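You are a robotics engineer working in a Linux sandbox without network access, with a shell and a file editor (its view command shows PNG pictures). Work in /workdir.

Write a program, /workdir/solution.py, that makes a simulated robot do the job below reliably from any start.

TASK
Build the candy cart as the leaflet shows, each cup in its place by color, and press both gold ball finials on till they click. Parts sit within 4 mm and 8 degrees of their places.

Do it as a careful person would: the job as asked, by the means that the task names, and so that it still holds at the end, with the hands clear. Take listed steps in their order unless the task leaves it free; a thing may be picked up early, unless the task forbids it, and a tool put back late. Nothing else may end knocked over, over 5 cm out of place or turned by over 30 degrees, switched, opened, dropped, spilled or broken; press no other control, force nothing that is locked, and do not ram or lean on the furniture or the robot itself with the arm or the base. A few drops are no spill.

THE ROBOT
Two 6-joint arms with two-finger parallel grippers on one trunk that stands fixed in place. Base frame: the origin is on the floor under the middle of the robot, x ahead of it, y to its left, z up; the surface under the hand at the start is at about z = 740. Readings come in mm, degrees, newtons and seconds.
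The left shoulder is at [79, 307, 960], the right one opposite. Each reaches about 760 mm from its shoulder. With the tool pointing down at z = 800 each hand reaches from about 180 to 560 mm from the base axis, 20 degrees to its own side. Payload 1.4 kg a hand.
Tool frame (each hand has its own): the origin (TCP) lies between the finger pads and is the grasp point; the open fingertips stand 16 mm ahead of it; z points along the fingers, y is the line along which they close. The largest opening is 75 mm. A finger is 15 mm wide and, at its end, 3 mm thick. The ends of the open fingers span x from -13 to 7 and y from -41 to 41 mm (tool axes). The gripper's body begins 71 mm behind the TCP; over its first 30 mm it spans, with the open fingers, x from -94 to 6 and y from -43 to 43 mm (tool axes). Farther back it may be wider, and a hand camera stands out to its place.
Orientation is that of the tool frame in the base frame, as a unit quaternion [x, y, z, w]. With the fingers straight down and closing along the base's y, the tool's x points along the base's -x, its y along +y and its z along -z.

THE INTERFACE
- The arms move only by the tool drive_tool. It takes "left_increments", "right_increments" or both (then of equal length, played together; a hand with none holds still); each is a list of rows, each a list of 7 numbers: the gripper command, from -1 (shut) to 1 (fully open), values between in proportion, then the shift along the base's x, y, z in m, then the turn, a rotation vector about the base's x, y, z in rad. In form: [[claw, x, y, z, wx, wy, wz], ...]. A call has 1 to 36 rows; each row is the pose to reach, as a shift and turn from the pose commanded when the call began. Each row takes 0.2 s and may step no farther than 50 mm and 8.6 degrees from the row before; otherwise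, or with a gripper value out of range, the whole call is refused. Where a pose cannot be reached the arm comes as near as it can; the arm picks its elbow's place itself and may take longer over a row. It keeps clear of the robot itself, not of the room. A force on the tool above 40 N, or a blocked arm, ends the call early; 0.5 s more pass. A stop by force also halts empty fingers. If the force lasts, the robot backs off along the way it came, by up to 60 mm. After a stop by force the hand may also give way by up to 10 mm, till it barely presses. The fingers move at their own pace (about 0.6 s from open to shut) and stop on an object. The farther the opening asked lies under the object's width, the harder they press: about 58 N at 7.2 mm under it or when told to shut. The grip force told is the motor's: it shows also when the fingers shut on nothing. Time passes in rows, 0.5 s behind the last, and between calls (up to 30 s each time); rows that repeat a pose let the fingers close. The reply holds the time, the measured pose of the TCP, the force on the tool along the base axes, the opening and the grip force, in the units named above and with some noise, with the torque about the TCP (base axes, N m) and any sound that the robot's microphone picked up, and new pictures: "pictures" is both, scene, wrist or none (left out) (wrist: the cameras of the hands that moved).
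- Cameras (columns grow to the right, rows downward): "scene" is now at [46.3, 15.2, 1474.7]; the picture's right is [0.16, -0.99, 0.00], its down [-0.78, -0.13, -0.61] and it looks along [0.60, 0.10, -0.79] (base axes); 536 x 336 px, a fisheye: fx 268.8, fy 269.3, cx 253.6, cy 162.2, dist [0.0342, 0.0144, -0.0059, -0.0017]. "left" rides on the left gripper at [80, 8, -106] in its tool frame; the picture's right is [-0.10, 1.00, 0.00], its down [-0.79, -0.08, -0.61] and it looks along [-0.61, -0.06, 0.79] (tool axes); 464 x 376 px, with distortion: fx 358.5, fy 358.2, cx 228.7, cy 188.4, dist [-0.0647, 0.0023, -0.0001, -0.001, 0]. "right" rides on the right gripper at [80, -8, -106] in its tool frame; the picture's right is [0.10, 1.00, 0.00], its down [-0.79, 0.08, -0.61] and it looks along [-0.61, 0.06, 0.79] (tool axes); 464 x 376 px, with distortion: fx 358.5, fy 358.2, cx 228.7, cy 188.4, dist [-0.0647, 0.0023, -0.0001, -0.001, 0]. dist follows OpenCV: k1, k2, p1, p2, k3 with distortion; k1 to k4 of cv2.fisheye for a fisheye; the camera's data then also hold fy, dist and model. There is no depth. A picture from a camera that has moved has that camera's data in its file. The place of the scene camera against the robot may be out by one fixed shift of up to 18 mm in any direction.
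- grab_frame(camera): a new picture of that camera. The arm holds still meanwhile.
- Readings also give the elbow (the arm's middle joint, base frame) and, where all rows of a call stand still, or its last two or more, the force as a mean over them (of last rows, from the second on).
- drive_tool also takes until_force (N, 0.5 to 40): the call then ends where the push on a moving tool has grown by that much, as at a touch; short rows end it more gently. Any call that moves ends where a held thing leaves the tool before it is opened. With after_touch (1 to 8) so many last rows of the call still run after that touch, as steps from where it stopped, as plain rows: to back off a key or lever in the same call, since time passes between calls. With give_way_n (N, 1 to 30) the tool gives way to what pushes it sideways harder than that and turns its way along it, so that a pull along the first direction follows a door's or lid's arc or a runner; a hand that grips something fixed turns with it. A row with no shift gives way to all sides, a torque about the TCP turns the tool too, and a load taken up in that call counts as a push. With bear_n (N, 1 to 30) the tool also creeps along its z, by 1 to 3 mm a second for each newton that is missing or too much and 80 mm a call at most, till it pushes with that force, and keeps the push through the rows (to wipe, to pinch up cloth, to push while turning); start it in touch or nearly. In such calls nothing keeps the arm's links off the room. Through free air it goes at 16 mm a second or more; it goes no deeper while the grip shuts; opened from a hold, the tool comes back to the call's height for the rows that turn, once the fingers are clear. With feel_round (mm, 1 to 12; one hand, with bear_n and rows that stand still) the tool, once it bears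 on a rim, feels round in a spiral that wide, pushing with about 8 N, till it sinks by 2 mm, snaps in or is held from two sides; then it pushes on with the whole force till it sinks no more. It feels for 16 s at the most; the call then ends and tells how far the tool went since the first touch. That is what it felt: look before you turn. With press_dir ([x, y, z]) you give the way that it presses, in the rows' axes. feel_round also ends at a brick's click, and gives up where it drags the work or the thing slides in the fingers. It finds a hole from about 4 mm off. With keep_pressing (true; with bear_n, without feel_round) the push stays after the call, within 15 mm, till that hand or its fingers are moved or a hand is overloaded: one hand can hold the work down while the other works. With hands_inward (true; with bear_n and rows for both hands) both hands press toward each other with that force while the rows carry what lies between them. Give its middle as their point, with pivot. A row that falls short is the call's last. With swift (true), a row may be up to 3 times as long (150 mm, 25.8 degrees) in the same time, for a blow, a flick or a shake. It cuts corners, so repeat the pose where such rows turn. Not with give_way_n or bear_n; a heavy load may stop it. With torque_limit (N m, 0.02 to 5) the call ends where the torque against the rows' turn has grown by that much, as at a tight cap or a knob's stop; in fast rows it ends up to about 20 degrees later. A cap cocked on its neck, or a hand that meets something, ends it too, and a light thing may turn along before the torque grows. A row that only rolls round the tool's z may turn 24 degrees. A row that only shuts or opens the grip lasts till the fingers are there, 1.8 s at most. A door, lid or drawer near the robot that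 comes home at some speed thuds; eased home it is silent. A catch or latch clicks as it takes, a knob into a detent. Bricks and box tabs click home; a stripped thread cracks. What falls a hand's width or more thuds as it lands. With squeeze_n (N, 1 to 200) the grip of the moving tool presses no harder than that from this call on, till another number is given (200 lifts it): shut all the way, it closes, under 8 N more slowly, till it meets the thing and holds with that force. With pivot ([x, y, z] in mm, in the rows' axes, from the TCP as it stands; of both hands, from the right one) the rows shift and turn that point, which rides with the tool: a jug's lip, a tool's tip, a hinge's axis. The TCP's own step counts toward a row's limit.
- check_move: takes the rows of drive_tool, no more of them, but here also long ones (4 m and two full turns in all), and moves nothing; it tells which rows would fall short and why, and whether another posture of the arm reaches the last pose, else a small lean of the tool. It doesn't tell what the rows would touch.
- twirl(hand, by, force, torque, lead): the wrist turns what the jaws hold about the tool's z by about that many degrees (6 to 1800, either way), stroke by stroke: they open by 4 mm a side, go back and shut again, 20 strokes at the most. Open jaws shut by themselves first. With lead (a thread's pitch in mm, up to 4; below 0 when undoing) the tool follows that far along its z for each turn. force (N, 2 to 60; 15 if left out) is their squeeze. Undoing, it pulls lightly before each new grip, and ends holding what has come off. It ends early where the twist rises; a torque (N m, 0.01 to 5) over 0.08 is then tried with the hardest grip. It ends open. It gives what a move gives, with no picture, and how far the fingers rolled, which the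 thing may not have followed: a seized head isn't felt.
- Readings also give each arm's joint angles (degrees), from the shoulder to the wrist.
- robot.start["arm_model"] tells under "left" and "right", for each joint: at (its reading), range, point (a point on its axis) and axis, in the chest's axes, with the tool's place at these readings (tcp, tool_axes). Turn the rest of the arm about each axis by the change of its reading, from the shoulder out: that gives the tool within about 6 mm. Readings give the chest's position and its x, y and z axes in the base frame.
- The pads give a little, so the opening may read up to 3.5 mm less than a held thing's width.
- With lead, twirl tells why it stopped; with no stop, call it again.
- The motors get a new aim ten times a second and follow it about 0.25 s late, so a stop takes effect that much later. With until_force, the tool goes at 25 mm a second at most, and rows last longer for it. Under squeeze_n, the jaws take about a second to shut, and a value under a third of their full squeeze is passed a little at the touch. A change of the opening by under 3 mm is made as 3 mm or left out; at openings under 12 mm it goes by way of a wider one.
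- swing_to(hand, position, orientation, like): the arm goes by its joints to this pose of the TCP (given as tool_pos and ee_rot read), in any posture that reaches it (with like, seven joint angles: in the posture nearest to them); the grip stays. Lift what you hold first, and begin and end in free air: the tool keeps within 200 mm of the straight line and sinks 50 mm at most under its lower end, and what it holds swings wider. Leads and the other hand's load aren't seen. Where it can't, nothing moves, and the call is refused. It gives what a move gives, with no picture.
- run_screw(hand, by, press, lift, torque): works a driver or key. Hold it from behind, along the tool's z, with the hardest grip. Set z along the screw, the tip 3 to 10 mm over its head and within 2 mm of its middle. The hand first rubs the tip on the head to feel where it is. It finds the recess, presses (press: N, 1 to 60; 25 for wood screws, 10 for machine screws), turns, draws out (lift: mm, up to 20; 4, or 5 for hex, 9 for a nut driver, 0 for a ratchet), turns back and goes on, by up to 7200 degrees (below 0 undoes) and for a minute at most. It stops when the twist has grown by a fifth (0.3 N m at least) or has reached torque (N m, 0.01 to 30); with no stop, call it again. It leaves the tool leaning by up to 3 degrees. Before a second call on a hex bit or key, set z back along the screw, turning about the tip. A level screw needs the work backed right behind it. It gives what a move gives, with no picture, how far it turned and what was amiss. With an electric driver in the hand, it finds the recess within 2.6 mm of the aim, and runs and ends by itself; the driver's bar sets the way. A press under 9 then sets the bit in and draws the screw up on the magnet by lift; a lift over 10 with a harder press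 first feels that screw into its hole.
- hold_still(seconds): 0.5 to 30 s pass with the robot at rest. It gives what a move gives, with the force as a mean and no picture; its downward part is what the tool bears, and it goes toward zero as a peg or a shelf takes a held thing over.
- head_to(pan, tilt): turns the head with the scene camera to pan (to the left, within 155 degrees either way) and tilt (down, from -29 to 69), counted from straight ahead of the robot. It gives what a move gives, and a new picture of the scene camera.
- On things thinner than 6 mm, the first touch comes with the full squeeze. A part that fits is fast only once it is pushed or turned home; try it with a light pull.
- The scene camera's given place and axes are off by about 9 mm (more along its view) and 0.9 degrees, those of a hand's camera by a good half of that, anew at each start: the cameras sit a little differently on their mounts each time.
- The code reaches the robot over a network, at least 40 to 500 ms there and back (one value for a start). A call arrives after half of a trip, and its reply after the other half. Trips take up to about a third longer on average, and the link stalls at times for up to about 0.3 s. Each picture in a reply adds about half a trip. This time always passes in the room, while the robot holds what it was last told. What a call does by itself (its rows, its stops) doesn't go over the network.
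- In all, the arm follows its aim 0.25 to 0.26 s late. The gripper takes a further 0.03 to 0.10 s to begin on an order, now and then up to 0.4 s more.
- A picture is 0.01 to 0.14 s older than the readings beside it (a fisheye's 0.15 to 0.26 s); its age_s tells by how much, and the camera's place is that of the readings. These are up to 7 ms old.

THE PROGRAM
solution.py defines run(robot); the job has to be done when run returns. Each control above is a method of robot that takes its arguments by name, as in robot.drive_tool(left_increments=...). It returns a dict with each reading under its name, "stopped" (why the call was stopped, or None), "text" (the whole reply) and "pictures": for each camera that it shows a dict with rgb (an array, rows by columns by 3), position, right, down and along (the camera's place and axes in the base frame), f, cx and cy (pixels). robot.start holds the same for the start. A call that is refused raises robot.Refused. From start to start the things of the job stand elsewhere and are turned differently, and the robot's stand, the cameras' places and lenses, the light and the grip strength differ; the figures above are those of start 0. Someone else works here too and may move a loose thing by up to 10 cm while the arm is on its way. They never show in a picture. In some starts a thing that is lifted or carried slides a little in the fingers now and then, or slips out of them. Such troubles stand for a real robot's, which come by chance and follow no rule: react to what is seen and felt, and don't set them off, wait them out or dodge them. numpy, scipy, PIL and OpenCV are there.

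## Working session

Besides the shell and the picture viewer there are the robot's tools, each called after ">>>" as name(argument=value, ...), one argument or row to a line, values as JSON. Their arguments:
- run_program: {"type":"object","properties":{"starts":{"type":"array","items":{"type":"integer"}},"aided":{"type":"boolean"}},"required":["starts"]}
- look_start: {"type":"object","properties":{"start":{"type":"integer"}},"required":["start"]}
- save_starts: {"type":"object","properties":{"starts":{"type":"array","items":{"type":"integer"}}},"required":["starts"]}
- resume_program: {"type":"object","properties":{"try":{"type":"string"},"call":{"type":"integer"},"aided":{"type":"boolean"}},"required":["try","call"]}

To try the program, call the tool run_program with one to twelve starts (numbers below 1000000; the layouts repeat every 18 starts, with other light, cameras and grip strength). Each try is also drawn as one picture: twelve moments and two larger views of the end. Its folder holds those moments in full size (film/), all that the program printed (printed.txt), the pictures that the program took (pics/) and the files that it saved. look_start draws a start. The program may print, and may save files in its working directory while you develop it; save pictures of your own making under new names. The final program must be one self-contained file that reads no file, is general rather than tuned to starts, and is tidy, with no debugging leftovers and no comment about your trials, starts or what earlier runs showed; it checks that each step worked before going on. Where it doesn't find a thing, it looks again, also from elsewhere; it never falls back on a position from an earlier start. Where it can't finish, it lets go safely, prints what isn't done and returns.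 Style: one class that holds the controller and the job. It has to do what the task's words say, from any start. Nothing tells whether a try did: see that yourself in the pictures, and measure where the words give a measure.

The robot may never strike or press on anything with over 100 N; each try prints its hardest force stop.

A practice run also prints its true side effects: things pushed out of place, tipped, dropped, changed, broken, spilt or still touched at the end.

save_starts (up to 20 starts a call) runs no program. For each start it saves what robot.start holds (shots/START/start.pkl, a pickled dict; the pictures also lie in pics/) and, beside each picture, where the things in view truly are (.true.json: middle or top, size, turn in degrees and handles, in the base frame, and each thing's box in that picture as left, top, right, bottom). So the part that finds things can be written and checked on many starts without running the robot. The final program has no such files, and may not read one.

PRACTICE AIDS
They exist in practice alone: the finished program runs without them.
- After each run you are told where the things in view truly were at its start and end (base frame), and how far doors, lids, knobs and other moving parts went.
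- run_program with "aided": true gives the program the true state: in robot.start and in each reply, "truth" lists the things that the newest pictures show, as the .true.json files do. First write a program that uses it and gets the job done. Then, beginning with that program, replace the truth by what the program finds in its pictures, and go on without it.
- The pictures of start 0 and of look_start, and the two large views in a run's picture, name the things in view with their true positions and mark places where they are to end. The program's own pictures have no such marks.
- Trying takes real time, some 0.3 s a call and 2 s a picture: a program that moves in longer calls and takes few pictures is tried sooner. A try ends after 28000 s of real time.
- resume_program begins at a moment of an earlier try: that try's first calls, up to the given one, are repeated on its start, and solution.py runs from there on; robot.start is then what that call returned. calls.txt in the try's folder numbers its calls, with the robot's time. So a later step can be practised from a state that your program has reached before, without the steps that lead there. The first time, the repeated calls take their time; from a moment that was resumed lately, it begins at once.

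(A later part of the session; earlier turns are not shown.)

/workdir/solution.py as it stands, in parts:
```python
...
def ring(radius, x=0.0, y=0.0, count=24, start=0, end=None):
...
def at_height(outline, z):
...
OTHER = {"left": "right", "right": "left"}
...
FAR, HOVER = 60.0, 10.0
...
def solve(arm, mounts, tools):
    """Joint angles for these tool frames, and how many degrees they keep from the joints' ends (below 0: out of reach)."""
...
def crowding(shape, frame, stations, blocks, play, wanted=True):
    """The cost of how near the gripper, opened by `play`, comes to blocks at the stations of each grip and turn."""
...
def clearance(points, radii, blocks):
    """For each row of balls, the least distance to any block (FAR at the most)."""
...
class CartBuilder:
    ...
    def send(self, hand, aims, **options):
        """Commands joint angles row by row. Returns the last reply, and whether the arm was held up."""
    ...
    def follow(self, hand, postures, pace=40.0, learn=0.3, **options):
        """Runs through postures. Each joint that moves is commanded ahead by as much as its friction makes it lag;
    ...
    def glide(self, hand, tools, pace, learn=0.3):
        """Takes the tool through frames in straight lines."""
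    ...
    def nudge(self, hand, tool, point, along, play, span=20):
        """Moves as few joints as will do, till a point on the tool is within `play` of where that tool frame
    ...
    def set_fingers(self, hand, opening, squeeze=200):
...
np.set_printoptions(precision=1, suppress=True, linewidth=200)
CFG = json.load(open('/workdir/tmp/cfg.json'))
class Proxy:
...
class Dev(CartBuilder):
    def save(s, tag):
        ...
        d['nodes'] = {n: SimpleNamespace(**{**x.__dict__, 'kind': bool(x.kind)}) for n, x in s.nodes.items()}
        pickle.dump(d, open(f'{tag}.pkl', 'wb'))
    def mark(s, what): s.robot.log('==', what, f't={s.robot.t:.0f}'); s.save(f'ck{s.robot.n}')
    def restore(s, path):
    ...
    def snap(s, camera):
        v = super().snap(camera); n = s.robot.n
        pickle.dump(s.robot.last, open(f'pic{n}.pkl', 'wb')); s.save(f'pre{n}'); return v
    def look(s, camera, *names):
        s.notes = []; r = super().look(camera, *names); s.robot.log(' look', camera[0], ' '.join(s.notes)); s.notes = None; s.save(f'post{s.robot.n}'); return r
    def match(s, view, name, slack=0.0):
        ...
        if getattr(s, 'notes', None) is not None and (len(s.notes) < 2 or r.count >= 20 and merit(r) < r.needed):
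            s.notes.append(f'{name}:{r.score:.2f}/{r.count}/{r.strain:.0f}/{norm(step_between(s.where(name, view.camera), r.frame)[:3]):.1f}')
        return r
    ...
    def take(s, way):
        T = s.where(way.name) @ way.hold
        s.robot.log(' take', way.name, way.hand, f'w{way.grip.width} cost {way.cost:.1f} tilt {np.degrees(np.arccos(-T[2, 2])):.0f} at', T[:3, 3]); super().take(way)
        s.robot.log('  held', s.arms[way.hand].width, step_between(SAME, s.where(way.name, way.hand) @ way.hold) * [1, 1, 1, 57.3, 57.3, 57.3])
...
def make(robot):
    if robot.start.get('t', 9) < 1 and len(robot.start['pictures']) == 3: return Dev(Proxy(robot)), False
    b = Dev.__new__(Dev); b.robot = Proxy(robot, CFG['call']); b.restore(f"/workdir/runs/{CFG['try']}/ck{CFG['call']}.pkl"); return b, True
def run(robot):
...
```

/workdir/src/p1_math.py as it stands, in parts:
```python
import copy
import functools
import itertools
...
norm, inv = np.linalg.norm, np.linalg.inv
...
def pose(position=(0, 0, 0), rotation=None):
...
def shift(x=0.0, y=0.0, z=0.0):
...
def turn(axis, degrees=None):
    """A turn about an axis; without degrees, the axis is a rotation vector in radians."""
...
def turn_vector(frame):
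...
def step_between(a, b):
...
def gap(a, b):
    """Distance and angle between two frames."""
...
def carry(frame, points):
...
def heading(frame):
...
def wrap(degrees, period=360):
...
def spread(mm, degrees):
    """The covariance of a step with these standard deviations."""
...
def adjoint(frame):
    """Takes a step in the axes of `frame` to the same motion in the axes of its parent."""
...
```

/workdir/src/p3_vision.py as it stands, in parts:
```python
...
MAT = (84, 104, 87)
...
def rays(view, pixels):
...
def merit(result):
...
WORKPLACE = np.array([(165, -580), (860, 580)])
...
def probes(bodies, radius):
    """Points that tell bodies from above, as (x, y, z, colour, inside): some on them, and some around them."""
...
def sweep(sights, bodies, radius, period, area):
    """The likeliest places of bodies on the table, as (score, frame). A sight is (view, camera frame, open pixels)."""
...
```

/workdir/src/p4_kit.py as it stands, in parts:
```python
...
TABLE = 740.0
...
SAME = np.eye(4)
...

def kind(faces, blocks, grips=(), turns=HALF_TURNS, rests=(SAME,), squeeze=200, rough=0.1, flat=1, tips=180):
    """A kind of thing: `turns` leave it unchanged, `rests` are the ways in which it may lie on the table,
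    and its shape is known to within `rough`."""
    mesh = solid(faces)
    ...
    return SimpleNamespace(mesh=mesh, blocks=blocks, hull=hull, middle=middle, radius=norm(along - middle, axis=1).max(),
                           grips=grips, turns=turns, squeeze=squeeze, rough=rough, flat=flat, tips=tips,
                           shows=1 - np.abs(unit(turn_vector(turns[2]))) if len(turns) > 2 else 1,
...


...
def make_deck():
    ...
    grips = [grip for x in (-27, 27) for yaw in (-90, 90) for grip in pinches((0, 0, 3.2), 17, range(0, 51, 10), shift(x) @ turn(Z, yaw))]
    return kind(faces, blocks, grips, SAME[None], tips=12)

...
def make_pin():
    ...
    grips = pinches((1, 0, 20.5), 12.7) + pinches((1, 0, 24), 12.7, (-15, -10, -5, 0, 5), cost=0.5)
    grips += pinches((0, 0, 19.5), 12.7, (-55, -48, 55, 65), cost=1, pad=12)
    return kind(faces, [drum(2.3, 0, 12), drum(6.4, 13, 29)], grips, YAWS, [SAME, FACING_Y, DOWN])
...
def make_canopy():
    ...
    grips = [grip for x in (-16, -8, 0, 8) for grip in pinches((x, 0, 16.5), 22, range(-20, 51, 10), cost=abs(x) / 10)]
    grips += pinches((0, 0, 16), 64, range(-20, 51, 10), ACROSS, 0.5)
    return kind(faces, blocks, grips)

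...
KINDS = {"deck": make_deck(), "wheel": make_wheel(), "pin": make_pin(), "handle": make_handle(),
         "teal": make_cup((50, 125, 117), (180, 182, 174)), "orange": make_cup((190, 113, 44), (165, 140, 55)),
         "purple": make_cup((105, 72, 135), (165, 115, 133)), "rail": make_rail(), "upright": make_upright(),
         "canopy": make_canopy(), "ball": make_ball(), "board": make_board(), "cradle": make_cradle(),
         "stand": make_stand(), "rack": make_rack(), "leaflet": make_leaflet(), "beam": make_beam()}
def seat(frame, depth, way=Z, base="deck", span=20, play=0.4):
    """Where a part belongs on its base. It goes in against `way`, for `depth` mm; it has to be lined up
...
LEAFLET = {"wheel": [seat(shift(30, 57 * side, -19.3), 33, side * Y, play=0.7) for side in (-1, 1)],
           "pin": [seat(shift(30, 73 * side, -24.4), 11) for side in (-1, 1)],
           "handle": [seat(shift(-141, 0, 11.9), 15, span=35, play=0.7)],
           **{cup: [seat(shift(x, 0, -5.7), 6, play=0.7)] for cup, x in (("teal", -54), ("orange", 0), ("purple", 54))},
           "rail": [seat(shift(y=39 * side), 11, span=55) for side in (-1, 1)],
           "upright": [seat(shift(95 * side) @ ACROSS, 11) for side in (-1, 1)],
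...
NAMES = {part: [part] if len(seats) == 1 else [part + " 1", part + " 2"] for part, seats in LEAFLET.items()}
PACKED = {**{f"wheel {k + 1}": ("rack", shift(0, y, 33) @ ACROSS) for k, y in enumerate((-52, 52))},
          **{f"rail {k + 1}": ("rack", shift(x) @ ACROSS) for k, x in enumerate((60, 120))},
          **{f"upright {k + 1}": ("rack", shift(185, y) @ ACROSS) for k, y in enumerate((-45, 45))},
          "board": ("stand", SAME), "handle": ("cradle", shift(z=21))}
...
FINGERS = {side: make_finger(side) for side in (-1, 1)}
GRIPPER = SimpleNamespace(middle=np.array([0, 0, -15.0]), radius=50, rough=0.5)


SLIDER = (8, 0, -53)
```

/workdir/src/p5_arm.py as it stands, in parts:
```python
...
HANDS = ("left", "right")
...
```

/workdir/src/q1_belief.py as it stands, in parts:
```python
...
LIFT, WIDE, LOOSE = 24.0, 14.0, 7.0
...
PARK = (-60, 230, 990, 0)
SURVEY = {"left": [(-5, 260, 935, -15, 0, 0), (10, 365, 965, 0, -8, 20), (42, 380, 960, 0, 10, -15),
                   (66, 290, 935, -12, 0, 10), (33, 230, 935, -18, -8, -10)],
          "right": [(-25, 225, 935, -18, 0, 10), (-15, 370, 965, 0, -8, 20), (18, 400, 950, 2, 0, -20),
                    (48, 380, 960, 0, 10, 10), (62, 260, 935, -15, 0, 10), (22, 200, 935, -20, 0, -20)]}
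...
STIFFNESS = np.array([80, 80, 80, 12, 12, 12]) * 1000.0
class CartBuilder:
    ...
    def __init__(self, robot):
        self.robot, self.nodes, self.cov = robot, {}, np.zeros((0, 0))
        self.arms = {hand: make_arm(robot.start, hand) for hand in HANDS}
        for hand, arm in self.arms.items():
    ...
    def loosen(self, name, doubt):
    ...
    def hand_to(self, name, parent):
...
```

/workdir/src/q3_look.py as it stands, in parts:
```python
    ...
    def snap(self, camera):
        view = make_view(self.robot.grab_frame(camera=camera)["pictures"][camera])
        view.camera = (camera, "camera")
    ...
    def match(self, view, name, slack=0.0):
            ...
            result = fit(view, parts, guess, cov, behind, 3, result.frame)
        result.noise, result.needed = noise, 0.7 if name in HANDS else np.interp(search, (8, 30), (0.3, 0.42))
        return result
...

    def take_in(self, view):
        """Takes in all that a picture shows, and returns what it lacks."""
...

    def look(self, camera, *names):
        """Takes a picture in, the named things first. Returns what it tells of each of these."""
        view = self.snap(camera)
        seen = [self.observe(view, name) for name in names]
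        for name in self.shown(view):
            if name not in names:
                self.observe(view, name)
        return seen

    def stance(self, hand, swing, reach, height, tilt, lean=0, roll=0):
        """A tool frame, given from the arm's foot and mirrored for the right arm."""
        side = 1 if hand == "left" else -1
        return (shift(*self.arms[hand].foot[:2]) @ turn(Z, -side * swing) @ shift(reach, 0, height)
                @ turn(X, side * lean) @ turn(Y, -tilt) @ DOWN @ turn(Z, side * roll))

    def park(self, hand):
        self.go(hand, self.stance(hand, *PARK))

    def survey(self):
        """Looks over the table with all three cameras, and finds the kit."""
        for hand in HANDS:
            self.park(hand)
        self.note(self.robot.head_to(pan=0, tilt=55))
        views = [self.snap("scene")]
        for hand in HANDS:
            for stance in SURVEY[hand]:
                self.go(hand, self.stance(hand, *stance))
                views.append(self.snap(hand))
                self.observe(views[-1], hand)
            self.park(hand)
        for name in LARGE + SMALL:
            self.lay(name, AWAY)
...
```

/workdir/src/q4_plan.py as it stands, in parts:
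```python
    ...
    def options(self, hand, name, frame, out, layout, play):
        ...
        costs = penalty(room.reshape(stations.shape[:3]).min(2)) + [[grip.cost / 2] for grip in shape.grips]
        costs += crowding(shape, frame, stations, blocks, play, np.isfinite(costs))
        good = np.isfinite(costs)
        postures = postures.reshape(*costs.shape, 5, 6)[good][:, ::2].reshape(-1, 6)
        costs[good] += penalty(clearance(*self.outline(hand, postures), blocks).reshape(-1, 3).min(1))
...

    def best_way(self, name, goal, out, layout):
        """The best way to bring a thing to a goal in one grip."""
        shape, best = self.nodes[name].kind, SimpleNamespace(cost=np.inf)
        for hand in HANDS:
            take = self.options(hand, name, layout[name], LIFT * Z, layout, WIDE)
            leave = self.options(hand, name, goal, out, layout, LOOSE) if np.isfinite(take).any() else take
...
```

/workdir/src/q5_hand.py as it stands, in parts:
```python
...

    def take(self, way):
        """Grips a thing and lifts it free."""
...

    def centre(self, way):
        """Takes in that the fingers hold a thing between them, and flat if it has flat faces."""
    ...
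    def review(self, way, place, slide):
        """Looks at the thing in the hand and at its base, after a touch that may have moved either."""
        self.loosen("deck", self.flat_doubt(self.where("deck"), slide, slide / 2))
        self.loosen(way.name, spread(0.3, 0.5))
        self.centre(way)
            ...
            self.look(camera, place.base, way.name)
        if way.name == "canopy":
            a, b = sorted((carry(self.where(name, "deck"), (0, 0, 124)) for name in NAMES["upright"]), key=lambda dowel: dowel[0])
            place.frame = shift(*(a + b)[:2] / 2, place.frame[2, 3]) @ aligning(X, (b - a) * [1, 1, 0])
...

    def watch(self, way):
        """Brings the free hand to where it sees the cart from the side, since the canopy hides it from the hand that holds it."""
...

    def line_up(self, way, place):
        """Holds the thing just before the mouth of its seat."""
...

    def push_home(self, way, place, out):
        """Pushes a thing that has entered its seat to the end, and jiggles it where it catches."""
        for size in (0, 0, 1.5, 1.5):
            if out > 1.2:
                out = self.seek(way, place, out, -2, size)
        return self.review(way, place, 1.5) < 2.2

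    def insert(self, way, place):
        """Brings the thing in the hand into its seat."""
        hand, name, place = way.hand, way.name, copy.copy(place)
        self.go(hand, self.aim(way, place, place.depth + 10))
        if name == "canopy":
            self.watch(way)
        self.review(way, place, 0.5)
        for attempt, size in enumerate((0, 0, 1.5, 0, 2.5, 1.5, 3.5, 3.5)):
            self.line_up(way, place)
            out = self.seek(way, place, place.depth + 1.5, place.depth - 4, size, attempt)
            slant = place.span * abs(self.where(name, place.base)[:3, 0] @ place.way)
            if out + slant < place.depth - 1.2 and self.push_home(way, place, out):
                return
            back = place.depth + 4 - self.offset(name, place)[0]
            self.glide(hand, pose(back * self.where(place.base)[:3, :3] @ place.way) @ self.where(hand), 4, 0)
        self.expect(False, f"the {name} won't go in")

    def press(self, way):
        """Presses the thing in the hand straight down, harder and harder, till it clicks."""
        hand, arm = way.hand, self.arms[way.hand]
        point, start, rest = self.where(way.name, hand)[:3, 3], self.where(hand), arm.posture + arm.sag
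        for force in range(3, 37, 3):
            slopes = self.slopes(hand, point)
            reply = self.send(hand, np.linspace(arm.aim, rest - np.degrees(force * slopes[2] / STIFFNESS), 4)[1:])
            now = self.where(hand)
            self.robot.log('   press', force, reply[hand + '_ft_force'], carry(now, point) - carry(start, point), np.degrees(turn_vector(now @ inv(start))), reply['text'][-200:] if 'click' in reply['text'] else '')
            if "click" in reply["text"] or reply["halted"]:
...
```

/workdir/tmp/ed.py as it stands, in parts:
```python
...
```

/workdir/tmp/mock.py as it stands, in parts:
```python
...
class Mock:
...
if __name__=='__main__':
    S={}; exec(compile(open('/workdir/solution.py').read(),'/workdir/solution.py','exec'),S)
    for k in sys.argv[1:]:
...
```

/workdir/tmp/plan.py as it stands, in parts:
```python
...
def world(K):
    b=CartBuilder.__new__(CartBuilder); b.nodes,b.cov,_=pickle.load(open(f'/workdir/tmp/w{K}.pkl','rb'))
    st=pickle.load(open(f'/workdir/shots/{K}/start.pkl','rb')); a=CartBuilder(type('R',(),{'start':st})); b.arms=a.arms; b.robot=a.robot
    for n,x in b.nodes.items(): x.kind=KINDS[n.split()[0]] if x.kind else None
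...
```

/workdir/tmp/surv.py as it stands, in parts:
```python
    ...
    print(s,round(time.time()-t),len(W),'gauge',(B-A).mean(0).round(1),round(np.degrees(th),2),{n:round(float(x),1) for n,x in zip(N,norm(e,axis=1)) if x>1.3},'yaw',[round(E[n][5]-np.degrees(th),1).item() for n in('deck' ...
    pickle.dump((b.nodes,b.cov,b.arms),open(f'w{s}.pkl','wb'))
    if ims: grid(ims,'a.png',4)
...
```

```bash
cd /workdir/tmp; cat > e1.py <<'E'
from ed import *
between('src/p3_vision.py','def likeness(view, colour):','def probes(','''def balanced(view):
    """The logarithm of a picture that is balanced on the green mat."""
    logs = np.log(view.image + 10)
    excess = np.where(view.valid, logs[..., 1] - np.maximum(logs[..., 0], logs[..., 2]), -1)
    green = excess >= min(0.06, np.percentile(excess, 97))
    return logs - np.float32(np.median(logs[green], 0) - np.log(np.add(MAT, 10)))


def likeness(tones, colour):
    """How much each pixel looks like a colour, or like its pixel in a drawing (0 to 1)."""
    wanted, third = np.log(np.float32(colour) + 10), np.full(3, 1 / 3, np.float32)
    miss, vivid = tones - wanted, wanted - np.log(np.float32(MAT) + 10)
    light, leeway = miss @ third, 0.012 + 0.25 * (vivid ** 2 @ third - (vivid @ third) ** 2)
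    return np.exp((light ** 2 - miss ** 2 @ third) / leeway - light ** 2 / 0.4)


def make_sight(view, camera, drawn):
    """What a search needs of a picture: how well the known things explain each pixel, and up to what height they hide it."""
    tones, (width, height) = balanced(view), view.size
    light = tones.mean(2)
    usual = likeness(tones, MAT) * np.exp(100 * (cv2.blur(light, (5, 5)) ** 2 - cv2.blur(light ** 2, (5, 5))))
    known = cv2.dilate(drawn.near, np.ones((5, 5))) > 0
    for offset in ((0, 0), (2, 2), (2, -2), (-2, 2), (-2, -2)):
        usual[known] = np.maximum(usual[known], likeness(tones[known], drawn.colours[np.roll(drawn.face, offset, (0, 1))[known]]))
    rise = rays(view, np.stack(np.meshgrid(range(width), range(height)), -1)) @ camera[2, :3]
    heights = np.where(drawn.near > 0, camera[2, 3] + rise / np.maximum(drawn.near, 1e-6), 0)
    return SimpleNamespace(tones=tones, usual=usual, heights=np.where(view.valid, cv2.dilate(heights, np.ones((5, 5))), np.inf),
                           lens=np.c_[np.diag([view.f, view.f, 0])[:, :2], [*view.centre, 1]] @ inv(camera)[:3])


''')
between('src/p3_vision.py','def sweep(','    yaws, scores','''def sweep(sights, bodies, radius, period, area):
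    """The likeliest places of bodies within an area, as (score, frame)."""
    cell = np.clip(radius / 14, 2.5, 8)
    border = int(2.2 * radius / cell) + 4
    inner = (np.ptp(area, axis=0) / cell).astype(int)
    corner, points = area[0] - border * cell, probes(bodies, radius)
    maps = {point[2:]: np.zeros((*(inner[::-1] + 2 * border), 2), np.float32) for point in points}
    for sight in sights:
        evidence = {colour: likeness(sight.tones, colour) - sight.usual for colour in {point[3] for point in points}}
        for (z, colour, inside), total in maps.items():
            plane = sight.lens @ [[cell, 0, corner[0]], [0, cell, corner[1]], [0, 0, z], [0, 0, 1]]
            clear = np.float32(sight.heights < z)
            total += cv2.warpPerspective(np.dstack([evidence[colour] * clear * (1 if inside else -1), clear]), plane,
                                         total.shape[1::-1], flags=cv2.WARP_INVERSE_MAP | cv2.INTER_LINEAR)
    maps = {key: total[..., 0] / np.maximum(total[..., 1], min(len(sights), 1.6)) for key, total in maps.items()}
''')
between('src/q3_look.py','    def find(self','    def flat_doubt','''    def rate(self, name, views):
        """The share of a thing's edges that pictures show where it is thought to be, and its fit to each picture."""
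        fits = [(self.match(view, name), view) for view in self.recall(views) if self.in_view(view, name)]
        return sum(merit(result) * result.count for result, _ in fits) / (sum(result.count for result, _ in fits) + 3), fits

    def find(self, name, views, area=WORKPLACE):
        """Searches pictures for a thing that lies loose. If no new place fits better than the old, that one is kept."""
        node, cov, names = self.nodes[name], self.cov.copy(), self.family(name)
        shape, places = node.kind, []
        sights = [make_sight(view, self.where(view.camera), self.scenery(view, names)) for view in self.recall(views)]
        for rest in shape.rests:
            upright = [turned for turned in rest @ shape.turns @ inv(rest) if turned[2, 2] > 0.999]
            bodies = [(mesh, rest @ frame) for mesh, frame in self.bodies(names, name)]
            period = 360 / len(upright) if len(upright) < 3 else 1
            places += [(score, frame @ rest) for score, frame in sweep(sights, bodies, shape.radius, period, area)]
        before, tried = self.rate(name, views)[0], []
        for score, frame in places:
            if score > max(0.15, 0.65 * max(score for score, _ in places)):
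                self.lay(name, frame)
                tried.append((*self.rate(name, views), score, frame))
        edges, fits, _, frame = max(tried, key=lambda place: place[0] + place[2] / 2, default=[0] * 4)
        if edges < max(0.38, before + 0.05):
            self.nodes[name], self.cov = node, cov
            return before > 0.35
        self.lay(name, frame, 30, 20)
        fits.sort(key=lambda pair: -pair[0].count * (merit(pair[0]) - 0.3))
        for view in self.recall(view for _, view in fits):
            if view is fits[0][1]:
                self.correct(name, view.camera, fits[0][0].frame, fits[0][0].noise, fits[0][0].cov)
            else:
                self.observe(view, name)
        return True

''')
E
python3 e1.py; cat > det.py <<'E'
from surv import *
class B(CartBuilder):
    def rate(s,n,v):
        r=super().rate(n,v); s.tried.append((r[0],s.where(n))); return r
for s in map(int,sys.argv[1:]):
    st,log=slog(s); W=truth(st,log); R=Replay(st,log); b=B(R); t=time.time(); views=[]; out=[]
    for R.k,r in enumerate(log):
        b.note(r); c=list(r['pictures'])[0]; v=b.snap(c); v.cam=c; views.append(v)
        if c in HANDS: b.observe(v,c)
    for n in LARGE+SMALL: b.lay(n,AWAY)
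    for n,(p,T) in PACKED.items(): b.add(n,p,T,spread(.7,(1,13 if 'wheel' in n else .5,.5)),KINDS[n.split()[0]])
    def fnd(n,vs):
        b.tried=[]; b.find(n,vs)
        e=lambda T:min([norm(T[:2,3]-W[m][:2,3])+(50*(abs(wrap(heading(T)-heading(W[m])))>30) if n in('deck','stand','rack') else 0) for m in W if m.split()[0]==n.split()[0]],default=0)
        g=max([a for a,T in b.tried if e(T)<35],default=0); w=max([a for a,T in b.tried if e(T)>=35],default=0)
        if g<w+.1 or g<.45: out.append(f'{n}: good {g:.2f} wrong {w:.2f}')
    for n in LARGE: fnd(n,views[:1])
    for v in b.recall(views[1:]): b.take_in(v)
    for n in SMALL: fnd(n,views)
    err={n:round(min(norm(b.where(m)[:3,3]-W[n][:3,3]) for m in b.things() if m.split()[0]==n.split()[0])) for n in W}
    print(s,round(time.time()-t),' '.join(out),{n:e for n,e in err.items() if e>6},flush=True)
    pickle.dump((b.nodes,b.cov,b.arms),open(f'w{s}.pkl','wb'))
E
export OMP_NUM_THREADS=1; (python3 det.py 0 1 2 3 4 5 6 7 8 > o1.txt 2>&1 & python3 det.py 9 10 11 12 13 14 15 16 17 > o2.txt 2>&1; wait); cat o1.txt o2.txt
```

```text
0 33 canopy: good 0.66 wrong 0.61 {}
1 38 deck: good 0.64 wrong 0.57 {}
2 34 deck: good 0.48 wrong 0.46 canopy: good 0.72 wrong 0.67 {}
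3 36 deck: good 0.53 wrong 0.47 canopy: good 0.59 wrong 0.52 {}
4 32 deck: good 0.63 wrong 0.58 canopy: good 0.66 wrong 0.61 {}
5 32 deck: good 0.61 wrong 0.52 canopy: good 0.64 wrong 0.61 {}
6 36 deck: good 0.54 wrong 0.44 canopy: good 0.70 wrong 0.66 {}
7 37 deck: good 0.59 wrong 0.52 canopy: good 0.66 wrong 0.63 {}
8 33 deck: good 0.54 wrong 0.48 canopy: good 0.73 wrong 0.69 {}
9 36 deck: good 0.56 wrong 0.48 canopy: good 0.63 wrong 0.56 {}
10 36 canopy: good 0.69 wrong 0.63 {}
11 42 deck: good 0.57 wrong 0.52 canopy: good 0.61 wrong 0.55 {}
12 31 deck: good 0.58 wrong 0.52 canopy: good 0.63 wrong 0.58 {}
13 32 deck: good 0.62 wrong 0.59 canopy: good 0.67 wrong 0.62 {}
14 31 canopy: good 0.72 wrong 0.68 {'pin 2': 21}
15 34 deck: good 0.58 wrong 0.52 canopy: good 0.68 wrong 0.63 {}
16 36 deck: good 0.55 wrong 0.48 {}
17 32 deck: good 0.61 wrong 0.53 canopy: good 0.66 wrong 0.64 {}
```

```bash
cd /workdir/tmp; cat > e2.py <<'E'
from ed import *
# kit
sub('src/p4_kit.py','rough=0.1, flat=1, tips=180):','rough=0.1, flat=1, tips=180, needs=0.3):')
sub('src/p4_kit.py','''    and its shape is known to within `rough`."""''','''    its shape is known to within `rough`, and it `needs` that share of its edges in a picture to count as seen."""''')
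sub('src/p4_kit.py','flat=flat, tips=tips,','flat=flat, tips=tips, needs=needs,')
sub('src/p4_kit.py','SAME[None], tips=12)','SAME[None], tips=12, needs=0.38)')
sub('src/p4_kit.py','''ACROSS, 0.5)
    return kind(faces, blocks, grips)''','''ACROSS, 0.5)
    return kind(faces, blocks, grips, needs=0.45)''')
sub('src/p4_kit.py','(-55, -48, 55, 65), cost=1, pad=12)','(-90, -55, -48, 55, 65, 90, 105), cost=1, pad=12)')
sub('src/p4_kit.py','radius=50, rough=0.5)\n\n\nSLIDER','radius=50, rough=0.5, needs=0.7)\nSLIDER')
sub('src/q3_look.py','0.7 if name in HANDS else np.interp(search, (8, 30), (0.3, 0.42))','max(shape.needs, np.interp(search, (8, 30), (0.3, 0.42)))')
# belief
sub('src/q1_belief.py','''        self.arms = {''','''        self.seats, self.ways, self.doubted, self.lost = {}, {}, set(), {}
        self.troubles, self.random = 0, np.random.default_rng(0)
        self.arms = {''')
# looking
between('src/q3_look.py','    def take_in(','    def rate(','''    def take_in(self, view, skip=()):
        """Takes in all that a picture shows, and notes what it lacks."""
        for name in self.shown(view):
            if name not in skip:
                self.tally(name, self.observe(view, name))
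        return view

    def tally(self, name, seen):
        if seen is not None:
            (self.doubted.discard if seen else self.doubted.add)(name)
        return seen

''')
between('src/q3_look.py','    def look(self','    def stance','''    def look(self, camera, *names):
        """Takes a picture in, the named things first. Returns what it tells of each of these."""
        self.latest, seen = self.snap(camera), []
        for name in names:
            found = self.observe(self.latest, name)
            if found is False:
                found = self.observe(self.latest, name, self.leeway(name))
            seen.append(self.tally(name, found))
        self.take_in(self.latest, names)
        return seen

    def leeway(self, name):
        """How far a thing may have slid unnoticed: in the fingers, on the table, or in its seat."""
        parent = self.nodes[name].parent
        if parent in HANDS:
            change = adjoint(self.where(parent, name))
            return change @ spread((4, 0.3, 4), (2, 8, 2)) @ change.T
        return spread(3, 4) if parent else self.flat_doubt(self.where(name), 8, 4)

    def recheck(self):
        """Searches for the things that the last pictures lacked. Tells whether one of them was found elsewhere."""
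        names = [name for name in self.layout() if name in self.doubted and self.nodes[name].kind.grips]
        views, before = [self.latest, self.snap("scene")] if names else [], self.layout()
        for name in names:
            edges, fits = self.rate(name, views)
            if edges < self.nodes[name].kind.needs + 0.05 and sum(result.count for result, _ in fits) > 40:
                self.find(name, views, around(self.where(name)), 0.48)
        self.doubted.clear()
        return any(gap(frame, self.where(name))[0] > 10 for name, frame in before.items() if name in names)

''')
sub('src/q3_look.py','def find(self, name, views, area=WORKPLACE):','def find(self, name, views, area=WORKPLACE, needed=0.38):')
sub('src/q3_look.py','max(0.38, before + 0.05)','max(needed, before + 0.05)')
sub('src/q3_look.py','''        self.lay(name, frame, 30, 20)
''','''        self.lay(name, frame, 30, 20)
        self.seats.pop(name, None)
''')
sub('src/p3_vision.py','def balanced(view):','''def around(frame):
    """The part of the workplace in which to look for a thing that was last at this frame."""
    return np.clip(frame[:2, 3], WORKPLACE[0] + 170, WORKPLACE[1] - 170) + [[-170], [170]]


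def balanced(view):''')
between('src/q3_look.py','    def survey(',None,'''    def scan(self):
        """Pictures of the whole table from both hands. Each search that fails shifts the viewpoints."""
        views = []
        for hand in HANDS:
            self.set_fingers(hand, 75)
            for stance in SURVEY[hand]:
                with contextlib.suppress(RuntimeError):
                    self.go(hand, self.stance(hand, *stance + self.random.normal(0, (5, 15, 0, 4, 3, 10)) * min(self.troubles, 1)))
                    views.append(self.snap(hand))
                    self.observe(views[-1], hand)
            self.park(hand)
        return views

    def survey(self):
        """Looks over the table with all three cameras, and finds the kit."""
        for hand in HANDS:
            self.park(hand)
        self.note(self.robot.head_to(pan=0, tilt=55))
        views = [self.snap("scene")] + self.scan()
        for name in LARGE + SMALL:
            self.lay(name, AWAY)
        for name, (holder, frame) in PACKED.items():
            self.add(name, holder, frame, spread(0.7, (1, 13 if "wheel" in name else 0.5, 0.5)), KINDS[name.split()[0]])
        for name in LARGE:
            self.find(name, views[:1])
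        for view in self.recall(views[1:]):
            self.take_in(view)
        self.lost = {name: None for name in LARGE[1:] + SMALL if not self.find(name, views)}
        self.doubted.clear()

    def circle(self, point):
        """Pictures of a point from up to three sides."""
        views, taken = [], []
        for hand in sorted(HANDS, key=lambda hand: abs(self.arms[hand].foot[1] - point[1])):
            for _, azimuth, tool in self.viewpoints(hand, point, (210, 270), (50, 65)):
                if len(views) < 3 and all(abs(wrap(azimuth - other)) > 50 for other in taken):
                    taken.append(azimuth)
                    with contextlib.suppress(RuntimeError):
                        self.go(hand, tool)
                        views.append(self.take_in(self.snap(hand), self.lost))
            self.park(hand)
        return views

    def search(self, name):
        """Looks for a thing that isn't where it was thought to be: near there first, then all over the table."""
        last = self.lost[name]
        for hand in HANDS:
            self.park(hand)
        views = [self.take_in(self.snap("scene"), self.lost)]
        if last is not None:
            views += self.circle(np.r_[last[:2, 3], TABLE + 30])
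        if last is None or not (self.find_held(name, views) or self.find(name, views, around(last))):
            views += [self.take_in(view, self.lost) for view in self.recall(self.scan())]
            self.expect(self.find(name, views), f"the {name} is nowhere to be seen")
        del self.lost[name]

    def find_held(self, name, views):
        """Looks for a part in the empty holders and seats that take its kind."""
        part, node, cov = name.split()[0], self.nodes[name], self.cov.copy()
        places = [(place.base, place.frame) for place in LEAFLET.get(part, ())]
        for base, frame in places + [PACKED[other] for other in NAMES.get(part, ()) if other in PACKED]:
            if all(gap(frame, self.where(other, base))[0] > 15 for other in NAMES[part] if other != name):
                self.add(name, base, frame, spread(2, (3, 13 if part == "wheel" else 3, 3)), node.kind)
                if self.rate(name, views)[0] > 0.48 and any([self.observe(view, name) for view in self.recall(views)]):
                    return True
        self.nodes[name], self.cov = node, cov
        return False

''')
sub('src/p1_math.py','import copy\n','import contextlib\nimport copy\n')
# planning
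sub('src/q4_plan.py','''        costs += crowding(shape, frame, stations, blocks, play, np.isfinite(costs))
''','''        costs += crowding(shape, frame, stations, blocks, play, np.isfinite(costs))
        costs += self.random.random(costs.shape) * min(self.troubles // 2, 2)
''')
sub('src/q4_plan.py','def best_way(self, name, goal, out, layout):','def best_way(self, name, goal, out, layout, hands=HANDS):')
sub('src/q4_plan.py','''        for hand in HANDS:
            take = self''','''        for hand in hands:
            take = self''')
# hand
between('src/q5_hand.py','    def take(self','    def centre','''    def spot(self, hand, name):
        """Looks at a thing that the hand is about to take."""
        if not self.look(hand, name)[0]:
            self.lost[name] = self.where(name)
        self.expect(name not in self.lost, f"the {name} isn't where it was")
        self.expect(not self.recheck(), f"something near the {name} has moved")
        return self.where(name)

    def take(self, way, lift=LIFT * Z):
        """Grips a thing and lifts it free."""
        hand, name, grip, node = way.hand, way.name, way.grip, self.nodes[way.name]
        self.make_room(hand)
        self.set_fingers(hand, grip.width + WIDE)
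        self.go(hand, self.where(name) @ way.hold @ shift(z=-grip.depth - HOVER))
        self.loosen(name, self.flat_doubt(self.where(name), 0.5, 0.3))
        tool = self.spot(hand, name) @ way.hold
        self.glide(hand, tool @ shift(z=-grip.depth - 3), 6)
        self.nudge(hand, tool @ shift(z=-grip.depth - 3), (0, 0, 8), tool[:3, 2], 1.2)
        tool = self.spot(hand, name) @ way.hold
        self.glide(hand, tool, 4, 0)
        self.nudge(hand, tool, (0, 0, 8), tool[:3, 2], 0.7)
        self.set_fingers(hand, 0, node.kind.squeeze)
        if not self.holds(way):
            self.lost[name] = self.where(name)
            self.draw_back(way, WIDE)
        self.expect(name not in self.lost, f"the fingers missed the {name}")
        way.origin = seat(self.where(name, node.parent), 11 if node.parent else 0, base=node.parent)
        self.ways[hand] = way
        self.hand_to(name, hand)
        self.loosen(name, spread(0.7, 1))
        self.centre(way)
        self.glide(hand, pose(lift) @ self.where(hand), 5)
        self.check_hold(way)
        self.look(hand, name)

    def holds(self, way):
        return abs(self.arms[way.hand].width + 1 - way.grip.width) < 3

    def check_hold(self, way):
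        self.expect(self.holds(way), f"the {way.name} slipped out of the fingers")

''')
sub('src/q5_hand.py','''        self.loosen("deck", self.flat_doubt(self.where("deck"), slide, slide / 2))
''','''        self.check_hold(way)
        self.loosen("deck", self.flat_doubt(self.where("deck"), slide, slide / 2))
''')
sub('src/q5_hand.py','''        if way.name == "canopy":
            a, b''','''        if way.name == "canopy" and place.base == "deck":
            a, b''')
between('src/q5_hand.py','    def watch(','    def line_up','''    def watch(self, way, place):
        """Brings the free hand to where it sees the seat from the side."""
        hand, mouth = OTHER[way.hand], self.where(place.base) @ place.frame
        if not self.load(hand):
            self.set_fingers(hand, 75)
            views = self.viewpoints(hand, mouth[:3, 3] - 30 * Z * (way.name == "canopy"), (250, 290, 330), (10, 20, 30, 45))
            views.sort(key=lambda view: view[0] + 2 * np.cos(np.radians(view[1] - heading(mouth))) ** 2 + 2 * view[2][2, 2] ** 2)
            for _, _, tool in views[:3]:
                with contextlib.suppress(RuntimeError):
                    self.go(hand, tool)
                    way.cameras = [way.hand, hand]
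                    return

''')
between('src/q5_hand.py','    def push_home','    def press','''    def push_home(self, way, place, out):
        """Pushes a thing that has entered its seat to the end, and jiggles it where it catches."""
        if way.name in NAMES["ball"]:
            return self.press(way, place)
        for size in (0, 0, 1.5, 1.5):
            if out > 1.2:
                out = self.seek(way, place, out, -2, size)
        return self.review(way, place, 1.5) < 2.2

    def insert(self, way, place):
        """Brings the thing in the hand into its seat."""
        hand, name, place = way.hand, way.name, copy.copy(place)
        self.go(hand, self.aim(way, place, place.depth + 10))
        self.loosen(name, self.leeway(name) / 16)
        if name == "canopy":
            self.watch(way, place)
        self.review(way, place, 0.5)
        if self.doubted - set(NAMES["wheel"]) and self.recheck():
            self.expect(self.next_seats()[0] == name.split()[0] or place.base not in ("deck", "canopy"), "a part has come off")
            self.go(hand, self.aim(way, place, place.depth + 10))
        for attempt, size in enumerate((0, 0, 1.5, 0, 2.5, 1.5, 0, 3.5, 1.5, 3.5)):
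            if attempt == 4:
                self.watch(way, place)
            self.line_up(way, place)
            out = self.seek(way, place, place.depth + 1.5, place.depth - 4, size, attempt)
            slant = place.span * abs(self.where(name, place.base)[:3, 0] @ place.way)
            if out + slant < place.depth - 1.2 and self.push_home(way, place, out):
                return
            back = place.depth + 4 - self.offset(name, place)[0]
            self.glide(hand, pose(back * self.where(place.base)[:3, :3] @ place.way) @ self.where(hand), 4, 0)
        self.expect(False, f"the {name} won't go in")

''')
between('src/q5_hand.py','    def press(',None,'''    def press(self, way, place):
        """Presses the thing in the hand straight down, harder and harder, till it clicks."""
        hand, arm = way.hand, self.arms[way.hand]
        point, start, rest = self.where(way.name, hand)[:3, 3], self.where(hand), arm.posture + arm.sag
        for force in range(3, 37, 3):
            slopes = self.slopes(hand, point)
            reply = self.send(hand, np.linspace(arm.aim, rest - np.degrees(force * slopes[2] / STIFFNESS), 4)[1:])
            now = self.where(hand)
            self.robot.log('   press', force, reply[hand + '_ft_force'], carry(now, point) - carry(start, point), np.degrees(turn_vector(now @ inv(start))))
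            if "click" in reply["text"] or reply["halted"]:
                break
            miss = np.r_[(carry(start, point) - carry(now, point)) * [1, 1, 0], turn_vector(start @ inv(now))]
            rest = rest + 0.6 * np.degrees(np.linalg.solve(slopes, miss))
        self.send(hand, np.linspace(arm.aim, arm.posture + arm.sag, 6)[1:])
        return "click" in reply["text"] or self.review(way, place, 1.5) < 0.8

    def draw_back(self, way, play):
        self.set_fingers(way.hand, way.grip.width + play)
        self.glide(way.hand, self.where(way.hand) @ shift(z=-way.grip.depth - HOVER), 5, 0)

    def leave(self, way, base):
        """Lets go of a thing, and draws the hand back."""
        self.follow(way.hand, [self.arms[way.hand].posture], learn=0)
        self.hand_to(way.name, base)
        del self.ways[way.hand]
        self.draw_back(way, LOOSE)
        self.loosen("deck", self.flat_doubt(self.where("deck"), 1, 0.5))
        self.loosen(way.name, spread(1, (1.5, 13 if "wheel" in way.name else 1.5, 1.5)))

    def put(self, way, place):
        """Leaves the thing in the hand in a seat or on the table, and looks whether it stays there."""
        hand, name = way.hand, way.name
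        self.make_room(hand)
        if place.base:
            self.insert(way, place)
        else:
            self.go(hand, self.aim(way, place, LIFT))
            self.check_hold(way)
            self.look(hand, name)
            self.glide(hand, self.aim(way, place, -1.5), 3, 0)
        self.leave(way, place.base)
        if not place.base:
            self.lay(name, place.frame @ way.turned, 3, 2)
        if not any([self.look(camera, *filter(None, (place.base, name)))[-1] for camera in way.cameras]):
            self.lost[name] = self.where(name)
        self.expect(name not in self.lost, f"the {name} isn't to be seen where it was put")

    def make_room(self, hand):
        other = OTHER[hand]
        if gap(self.where(other), self.stance(other, *PARK))[0] > 30:
            self.park(other)

''')
open('/workdir/src/q6_job.py','w').write('''    # ------------------------------------------------------------ the steps

    def way_to(self, name, place, layout, hands=HANDS):
        base = layout.get(place.base, SAME)
        return self.best_way(name, base @ place.frame, base[:3, :3] @ place.out, layout, hands)

    def sits(self, name, place):
        out, aside, turned = self.offset(name, place)
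        return self.nodes[name].parent == place.base and abs(out) < 3 and aside < 3.5 and turned < 7

    def next_seats(self):
        """The first step of the leaflet that isn't done: its kind of part, the parts left, and their seats."""
        for part, seats in LEAFLET.items():
            for name, (k, place) in itertools.product(NAMES[part], enumerate(seats)):
                if name not in self.seats and name not in self.lost and self.sits(name, place) and (part != "ball" or name in self.clicked):
                    self.seats[name] = k
            names = [name for name in NAMES[part] if name not in self.seats]
            if names:
                return part, names, [place for k, place in enumerate(seats) if k not in map(self.seats.get, NAMES[part])]
        return None, [], []

    def fit_part(self, name, place):
        """Takes a part and fits it. One that no arm can fit as it lies is first got at in another way."""
        way = self.way_to(name, place, self.layout())
        if np.isinf(way.cost):
            way = self.lift_neighbour(name, place)
        if way is None:
            return self.move_nearer(name, place)
        started = self.nodes[name].parent == place.base and self.offset(name, place)[1] < 5
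        self.take(way, self.where(place.base)[:3, :3] @ place.out if started else LIFT * Z)
        self.put(way, place)
        self.expect(self.sits(name, place), f"the {name} doesn't sit right")

    def lift_neighbour(self, name, place):
        """Has one hand lift a thing that keeps the other from a part. Returns the way that this opens, or None."""
        layout = self.layout()
        for other, hand in itertools.product(layout, HANDS):
            if other in PACKED and other != name and other not in self.seats and gap(layout[other], layout[name])[0] < 120:
                way = self.way_to(name, place, {key: frame for key, frame in layout.items() if key != other}, [hand])
                aside = self.best_way(other, layout[other], LIFT * Z, layout, [OTHER[hand]])
                if np.isfinite(way.cost + aside.cost):
                    self.take(aside)
                    return way
        return None

    def free_spots(self, name):
        """Frames on free parts of the table for a thing that lies as it does now, the nearest first."""
        frame, shape, layout = self.where(name), self.nodes[name].kind, self.layout()
        middle = carry(frame, shape.middle) * [1, 1, 0]
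        spots = np.array([(x, y, 0) for x in range(230, 540, 30) for y in range(-360, 361, 30)])
        rim = at_height(np.vstack([ring(part * (shape.radius + 15), count=12) for part in (0, 0.5, 1)]), TABLE + 10)
        spots = spots[clearance(spots[:, None] + rim, 0, self.blocks(layout, name)[1:]) > 25]
        yaws = [0] if len(shape.turns) > 2 and frame[2, 2] > 0.9 else range(0, 360, 45)
        for spot in sorted(spots, key=lambda spot: norm(spot - middle) + abs(spot[1]) + abs(spot[0] - 330))[::3]:
            for yaw in yaws:
                yield pose(spot) @ turn(Z, yaw) @ pose(-middle) @ frame

    def move_nearer(self, name, place):
        """Sets a part down where an arm can take it to its seat."""
        layout, plans = self.layout(), []
        for frame in itertools.islice(self.free_spots(name), 60 if self.nodes[name].parent is None else 0):
            onward = self.way_to(name, place, {**layout, name: frame}).cost
            if np.isfinite(onward):
                way = self.best_way(name, frame, LIFT * Z, layout)
                plans.append((way.cost + onward, way, frame))
        cost, way, frame = min(plans, key=lambda plan: plan[0], default=(np.inf, None, None))
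        self.expect(np.isfinite(cost), f"no arm can fit the {name}")
        self.take(way)
        self.put(way, seat(frame, 0, base=None))

    def move_deck(self):
        """Stands the bare deck where the arms can reach all its seats."""
        site = self.choose_site()
        if site is not None:
            way = self.best_way("deck", site, LIFT * Z, self.layout())
            self.expect(np.isfinite(way.cost), "no arm can move the deck")
            self.take(way)
            self.put(way, seat(site, 0, base=None))
        self.sited = True

    def tidy_up(self):
        """Puts back what the hands still hold, and searches for what is lost."""
        for hand, way in list(self.ways.items()):
            if not self.holds(way):
                self.lost[way.name] = self.where(way.name)
                self.lay(way.name, AWAY)
                del self.ways[hand]
        for way in list(self.ways.values()):
            way.turned, way.cameras = SAME, [way.hand]
            self.put(way, way.origin)
        for name in list(self.lost):
            self.search(name)

    def step(self):
        """Does the next thing that is to be done, and tells whether there was one."""
        self.tidy_up()
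        part, names, seats = self.next_seats()
        if not self.sited:
            self.move_deck()
        elif part:
            self.fit_part(*self.pairing(names, seats, self.layout())[1][0])
        return part is not None

    def build(self):
        self.survey()
        while self.troubles < 6:
            try:
                if not self.step():
                    break
                self.troubles = 0
            except RuntimeError as trouble:
                print(trouble)
                self.troubles += 1
        for hand in HANDS:
            self.park(hand)
''')
sub('src/q1_belief.py','self.troubles, self.random = 0,','self.clicked, self.sited, self.troubles, self.random = set(), False, 0,')
sub('src/q5_hand.py','''        return "click" in reply["text"] or self.review(way, place, 1.5) < 0.8
''','''        if "click" in reply["text"] or self.review(way, place, 1.5) < 0.8:
            self.clicked.add(way.name)
        return way.name in self.clicked
''')
E
python3 e2.py
cat > x_dev.py <<'E'
import pickle, json, os, time, traceback
np.set_printoptions(precision=1, suppress=True, linewidth=200)
CFG = json.load(open('/workdir/tmp/cfg.json'))
class Stop(Exception): pass
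class Proxy:
    def __init__(s, robot, n=0): s.r = robot; s.n = n; s.start = robot.start; s.Refused = robot.Refused; s.last = robot.start; s.t = 0
    def __getattr__(s, k):
        f = getattr(s.r, k)
        def g(**kw):
            r = f(**kw); s.n += 1; s.last = r; s.t = r.get('t', s.t)
            odd = {x: r[x] for x in r if 'sound' in x or 'heard' in x or 'reach' in x}
            if r.get('stopped') or odd or 'click' in r['text'] or 'thud' in r['text']: s.log('!!', r.get('stopped'), odd, [l for l in r['text'].splitlines() if 'click' in l or 'thud' in l])
            return r
        return g
    def log(s, *a):
        with open('dbg.txt', 'a') as f: print(f'[{s.n}]', *a, file=f)
class Dev(CartBuilder):
    def save(s, tag):
        d = {k: v for k, v in s.__dict__.items() if k not in ('robot', 'nodes', 'latest')}
        d['nodes'] = {n: SimpleNamespace(**{**x.__dict__, 'kind': bool(x.kind)}) for n, x in s.nodes.items()}
        pickle.dump(d, open(f'{tag}.pkl', 'wb'))
    def mark(s, what): s.robot.log('==', what, f't={s.robot.t:.0f}'); s.save(f'ck{s.robot.n}')
    def restore(s, path):
        s.__dict__.update(pickle.load(open(path, 'rb')))
        for n, x in s.nodes.items(): x.kind = KINDS[n.split()[0]] if x.kind else None
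    def snap(s, camera):
        v = super().snap(camera); n = s.robot.n
        pickle.dump(s.robot.last, open(f'pic{n}.pkl', 'wb')); s.save(f'pre{n}'); return v
    def look(s, camera, *names):
        s.notes = []; s.named = names; r = super().look(camera, *names); s.robot.log(' look', camera[0], ' '.join(s.notes)); s.notes = None; s.save(f'post{s.robot.n}'); return r
    def match(s, view, name, slack=0.0):
        r = super().match(view, name, slack)
        if getattr(s, 'notes', None) is not None and (name in s.named or r.count >= 20 and (merit(r) < r.needed or r.strain > 20)):
            s.notes.append(f'{name}:{r.score:.2f}/{r.count}/{r.strain:.0f}/{norm(step_between(s.where(name, view.camera), r.frame)[:3]):.1f}')
        return r
    def rel(s, name, place): return np.r_[s.where(name, place.base)[:3, 3] - place.frame[:3, 3], s.offset(name, place)[2]]
    def seek(s, way, place, start, end, size, phase=0):
        r0 = s.rel(way.name, place); r = super().seek(way, place, start, end, size, phase); s.robot.log('  seek', size, r0, '->', s.rel(way.name, place)); return r
    def line_up(s, way, place): s.tries += 1; super().line_up(way, place)
    def watch(s, way, place): super().watch(way, place); T = s.where(OTHER[way.hand]); s.robot.log('  watch', way.cameras, T[:3, 3], T[:3, 2])
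    def find(s, name, views, *a):
        old = s.where(name); r = super().find(name, views, *a); T = s.where(name)
        if old[2, 3] < 4000 or not r or s.sited: s.robot.log('!! find' if gap(old, T)[0] > 10 or not r else '  find', name, len(views), r, old[:3, 3], '->', T[:3, 3], T[:3, 2])
        return r
    def take(s, way, *a):
        T = s.where(way.name) @ way.hold; s.tries = 0
        s.robot.log(' take', way.name, way.hand, f'w{way.grip.width} cost {way.cost:.1f} tilt {np.degrees(np.arccos(-T[2, 2])):.0f} at', T[:3, 3]); super().take(way, *a)
        s.robot.log('  held', s.arms[way.hand].width, step_between(SAME, s.where(way.name, way.hand) @ way.hold) * [1, 1, 1, 57.3, 57.3, 57.3])
    def insert(s, way, place):
        super().insert(way, place); s.robot.log('  in hand', step_between(SAME, s.where(way.name, way.hand) @ way.hold) * [1, 1, 1, 57.3, 57.3, 57.3])
    def put(s, way, place): super().put(way, place); s.robot.log('** put', way.name, way.hand[0], place.base, f'x{s.tries}', s.rel(way.name, place))
    def step(s):
        part = s.next_seats()[0]; s.mark(f'step {part}')
        if part == CFG.get('stop', 0): raise Stop
        try: return super().step()
        except RuntimeError as e: s.robot.log('!! TROUBLE', e); raise
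    def survey(s):
        if not s.resumed: super().survey()
def run(robot):
    t = time.time()
    if robot.start.get('t', 9) < 1 and len(robot.start['pictures']) == 3: b = Dev(Proxy(robot)); b.resumed = False
    else: b = Dev.__new__(Dev); b.robot = Proxy(robot, CFG['call']); b.restore(f"/workdir/runs/{CFG['try']}/ck{CFG['call']}.pkl"); b.resumed = True
    try:
        if b.resumed and CFG.get('exec'): exec(CFG['exec'], globals(), {'b': b})
        b.build()
    except Stop: pass
    except Exception: b.robot.log('!!', traceback.format_exc()[-700:])
    b.mark('end'); b.robot.log('** real', round(time.time() - t), 'cpu', round(time.process_time()))
E
cat > dry.py <<'E'
"""dry run on the mock with the surveyed belief, no pictures"""
import sys,pickle,os,time,numpy as np
from mock import Mock
S={}; exec(compile(open('/workdir/solution.py').read(),'/workdir/solution.py','exec'),S); globals().update(S)
D=f'/tmp/dry{sys.argv[1]}'; os.makedirs(D,exist_ok=True); os.chdir(D)
class Dry(Dev):
    def save(s,t): pass
    def look(s,c,*n): return [True]*len(n)
    def survey(s):
        nodes,s.cov,_=pickle.load(open(f'/workdir/tmp/w{K}.pkl','rb')); s.nodes=nodes
        for n,x in s.nodes.items(): x.kind=KINDS[n.split()[0]] if x.kind else None
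        s.note(s.robot.r.reply())
        for h in HANDS: s.arms[h].lag=s.arms[h].lag*0; s.park(h)
    def holds(s,way): return True
    def seek(s,way,place,start,end,size,phase=0): return super().seek(way,place,start,max(end,0),size,phase)
    def press(s,way,place): s.seek(way,place,5,0,0); s.clicked.add(way.name); return True
    def note(s,r):
        for h in HANDS:
            if r[h+'_width']<1: r[h+'_width']=s.ways[h].grip.width if h in s.ways else 6
        return super().note(r)
S['Dev']=Dry; S['CFG']={}
for K in sys.argv[1:]:
    open('dbg.txt','w').close(); m=Mock(S,pickle.load(open(f'/workdir/shots/{K}/start.pkl','rb'))); run(m); t=open('dbg.txt').read()
    print(K,m.calls,m.rows,' '.join(l.split('put ')[1].split(' x')[0].replace(' deck','').replace(' canopy','').replace(' ','') for l in t.splitlines() if '** put' in l),[l for l in t.splitlines() if '!!' in l][:3],[l[-50:] for l in t.splitlines() if 'watch' in l],t[-500:] if 'Error' in t else t.splitlines()[-1],flush=True)
E
python3 build.py x_dev.py; export OMP_NUM_THREADS=1; (python3 dry.py 0 1 > o1.txt 2>&1 & python3 dry.py 14 16 > o2.txt 2>&1; wait); cat o1.txt o2.txt
```

```text
1898 lines
no arm can fit the pin 2
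no arm can fit the pin 2
no arm can fit the pin 2
no arm can fit the pin 2
no arm can fit the pin 2
no arm can fit the pin 2
0 57 465 deckrNone wheel1r wheel2l pin1l ['[53] !! TROUBLE no arm can fit the pin 2', '[53] !! TROUBLE no arm can fit the pin 2', '[53] !! TROUBLE no arm can fit the pin 2'] [] [56] ** real 62 cpu 61
1 236 1914 deckrNone wheel1r wheel2l pin1r pin2l handler tealr oranger purplel rail1l rail2l upright1l upright2l canopyr ball2r ball1l boardr [] ["ght', 'left'] [346.4 188.  945.6] [ 0.4 -0.7 -0.6]"] [235] ** real 56 cpu 115
no arm can fit the pin 2
no arm can fit the pin 2
no arm can fit the pin 2
no arm can fit the pin 2
no arm can fit the pin 2
no arm can fit the pin 2
14 43 396 decklNone wheel2l wheel1r ['[40] !! TROUBLE no arm can fit the pin 2', '[40] !! TROUBLE no arm can fit the pin 2', '[40] !! TROUBLE no arm can fit the pin 2'] [] [42] ** real 88 cpu 88
the right arm has no free way
the right arm has no free way
the right arm has no free way
the right arm has no free way
the left arm has no free way
the left arm has no free way
16 144 1074 deckrNone wheel1l wheel2l pin1r pin2l handlercradle handlercradle handlercradle handlercradle handlelcradle ['[77] !! TROUBLE the right arm has no free way', '[90] !! TROUBLE the right arm has no free way', '[103] !! TROUBLE the right arm has no free way'] [] hand)
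    ~~~~~~~~~^^^^^^
  File "/workdir/solution.py", line 1252, in park
    self.go(hand, self.stance(hand, *PARK))
    ~~~~~~~^^^^^^^^^^^^^^^^^^^^^^^^^^^^^^^^
  File "/workdir/solution.py", line 1510, in go
    self.expect(False, f"the {hand} arm has no free way")
    ~~~~~~~~~~~^^^^^^^^^^^^^^^^^^^^^^^^^^^^^^^^^^^^^^^^^^
  File "/workdir/solution.py", line 1516, in expect
    raise RuntimeError(trouble)
RuntimeError: the left arm has no free way

[143] == end t=215
[143] ** real 55 cpu 142
```

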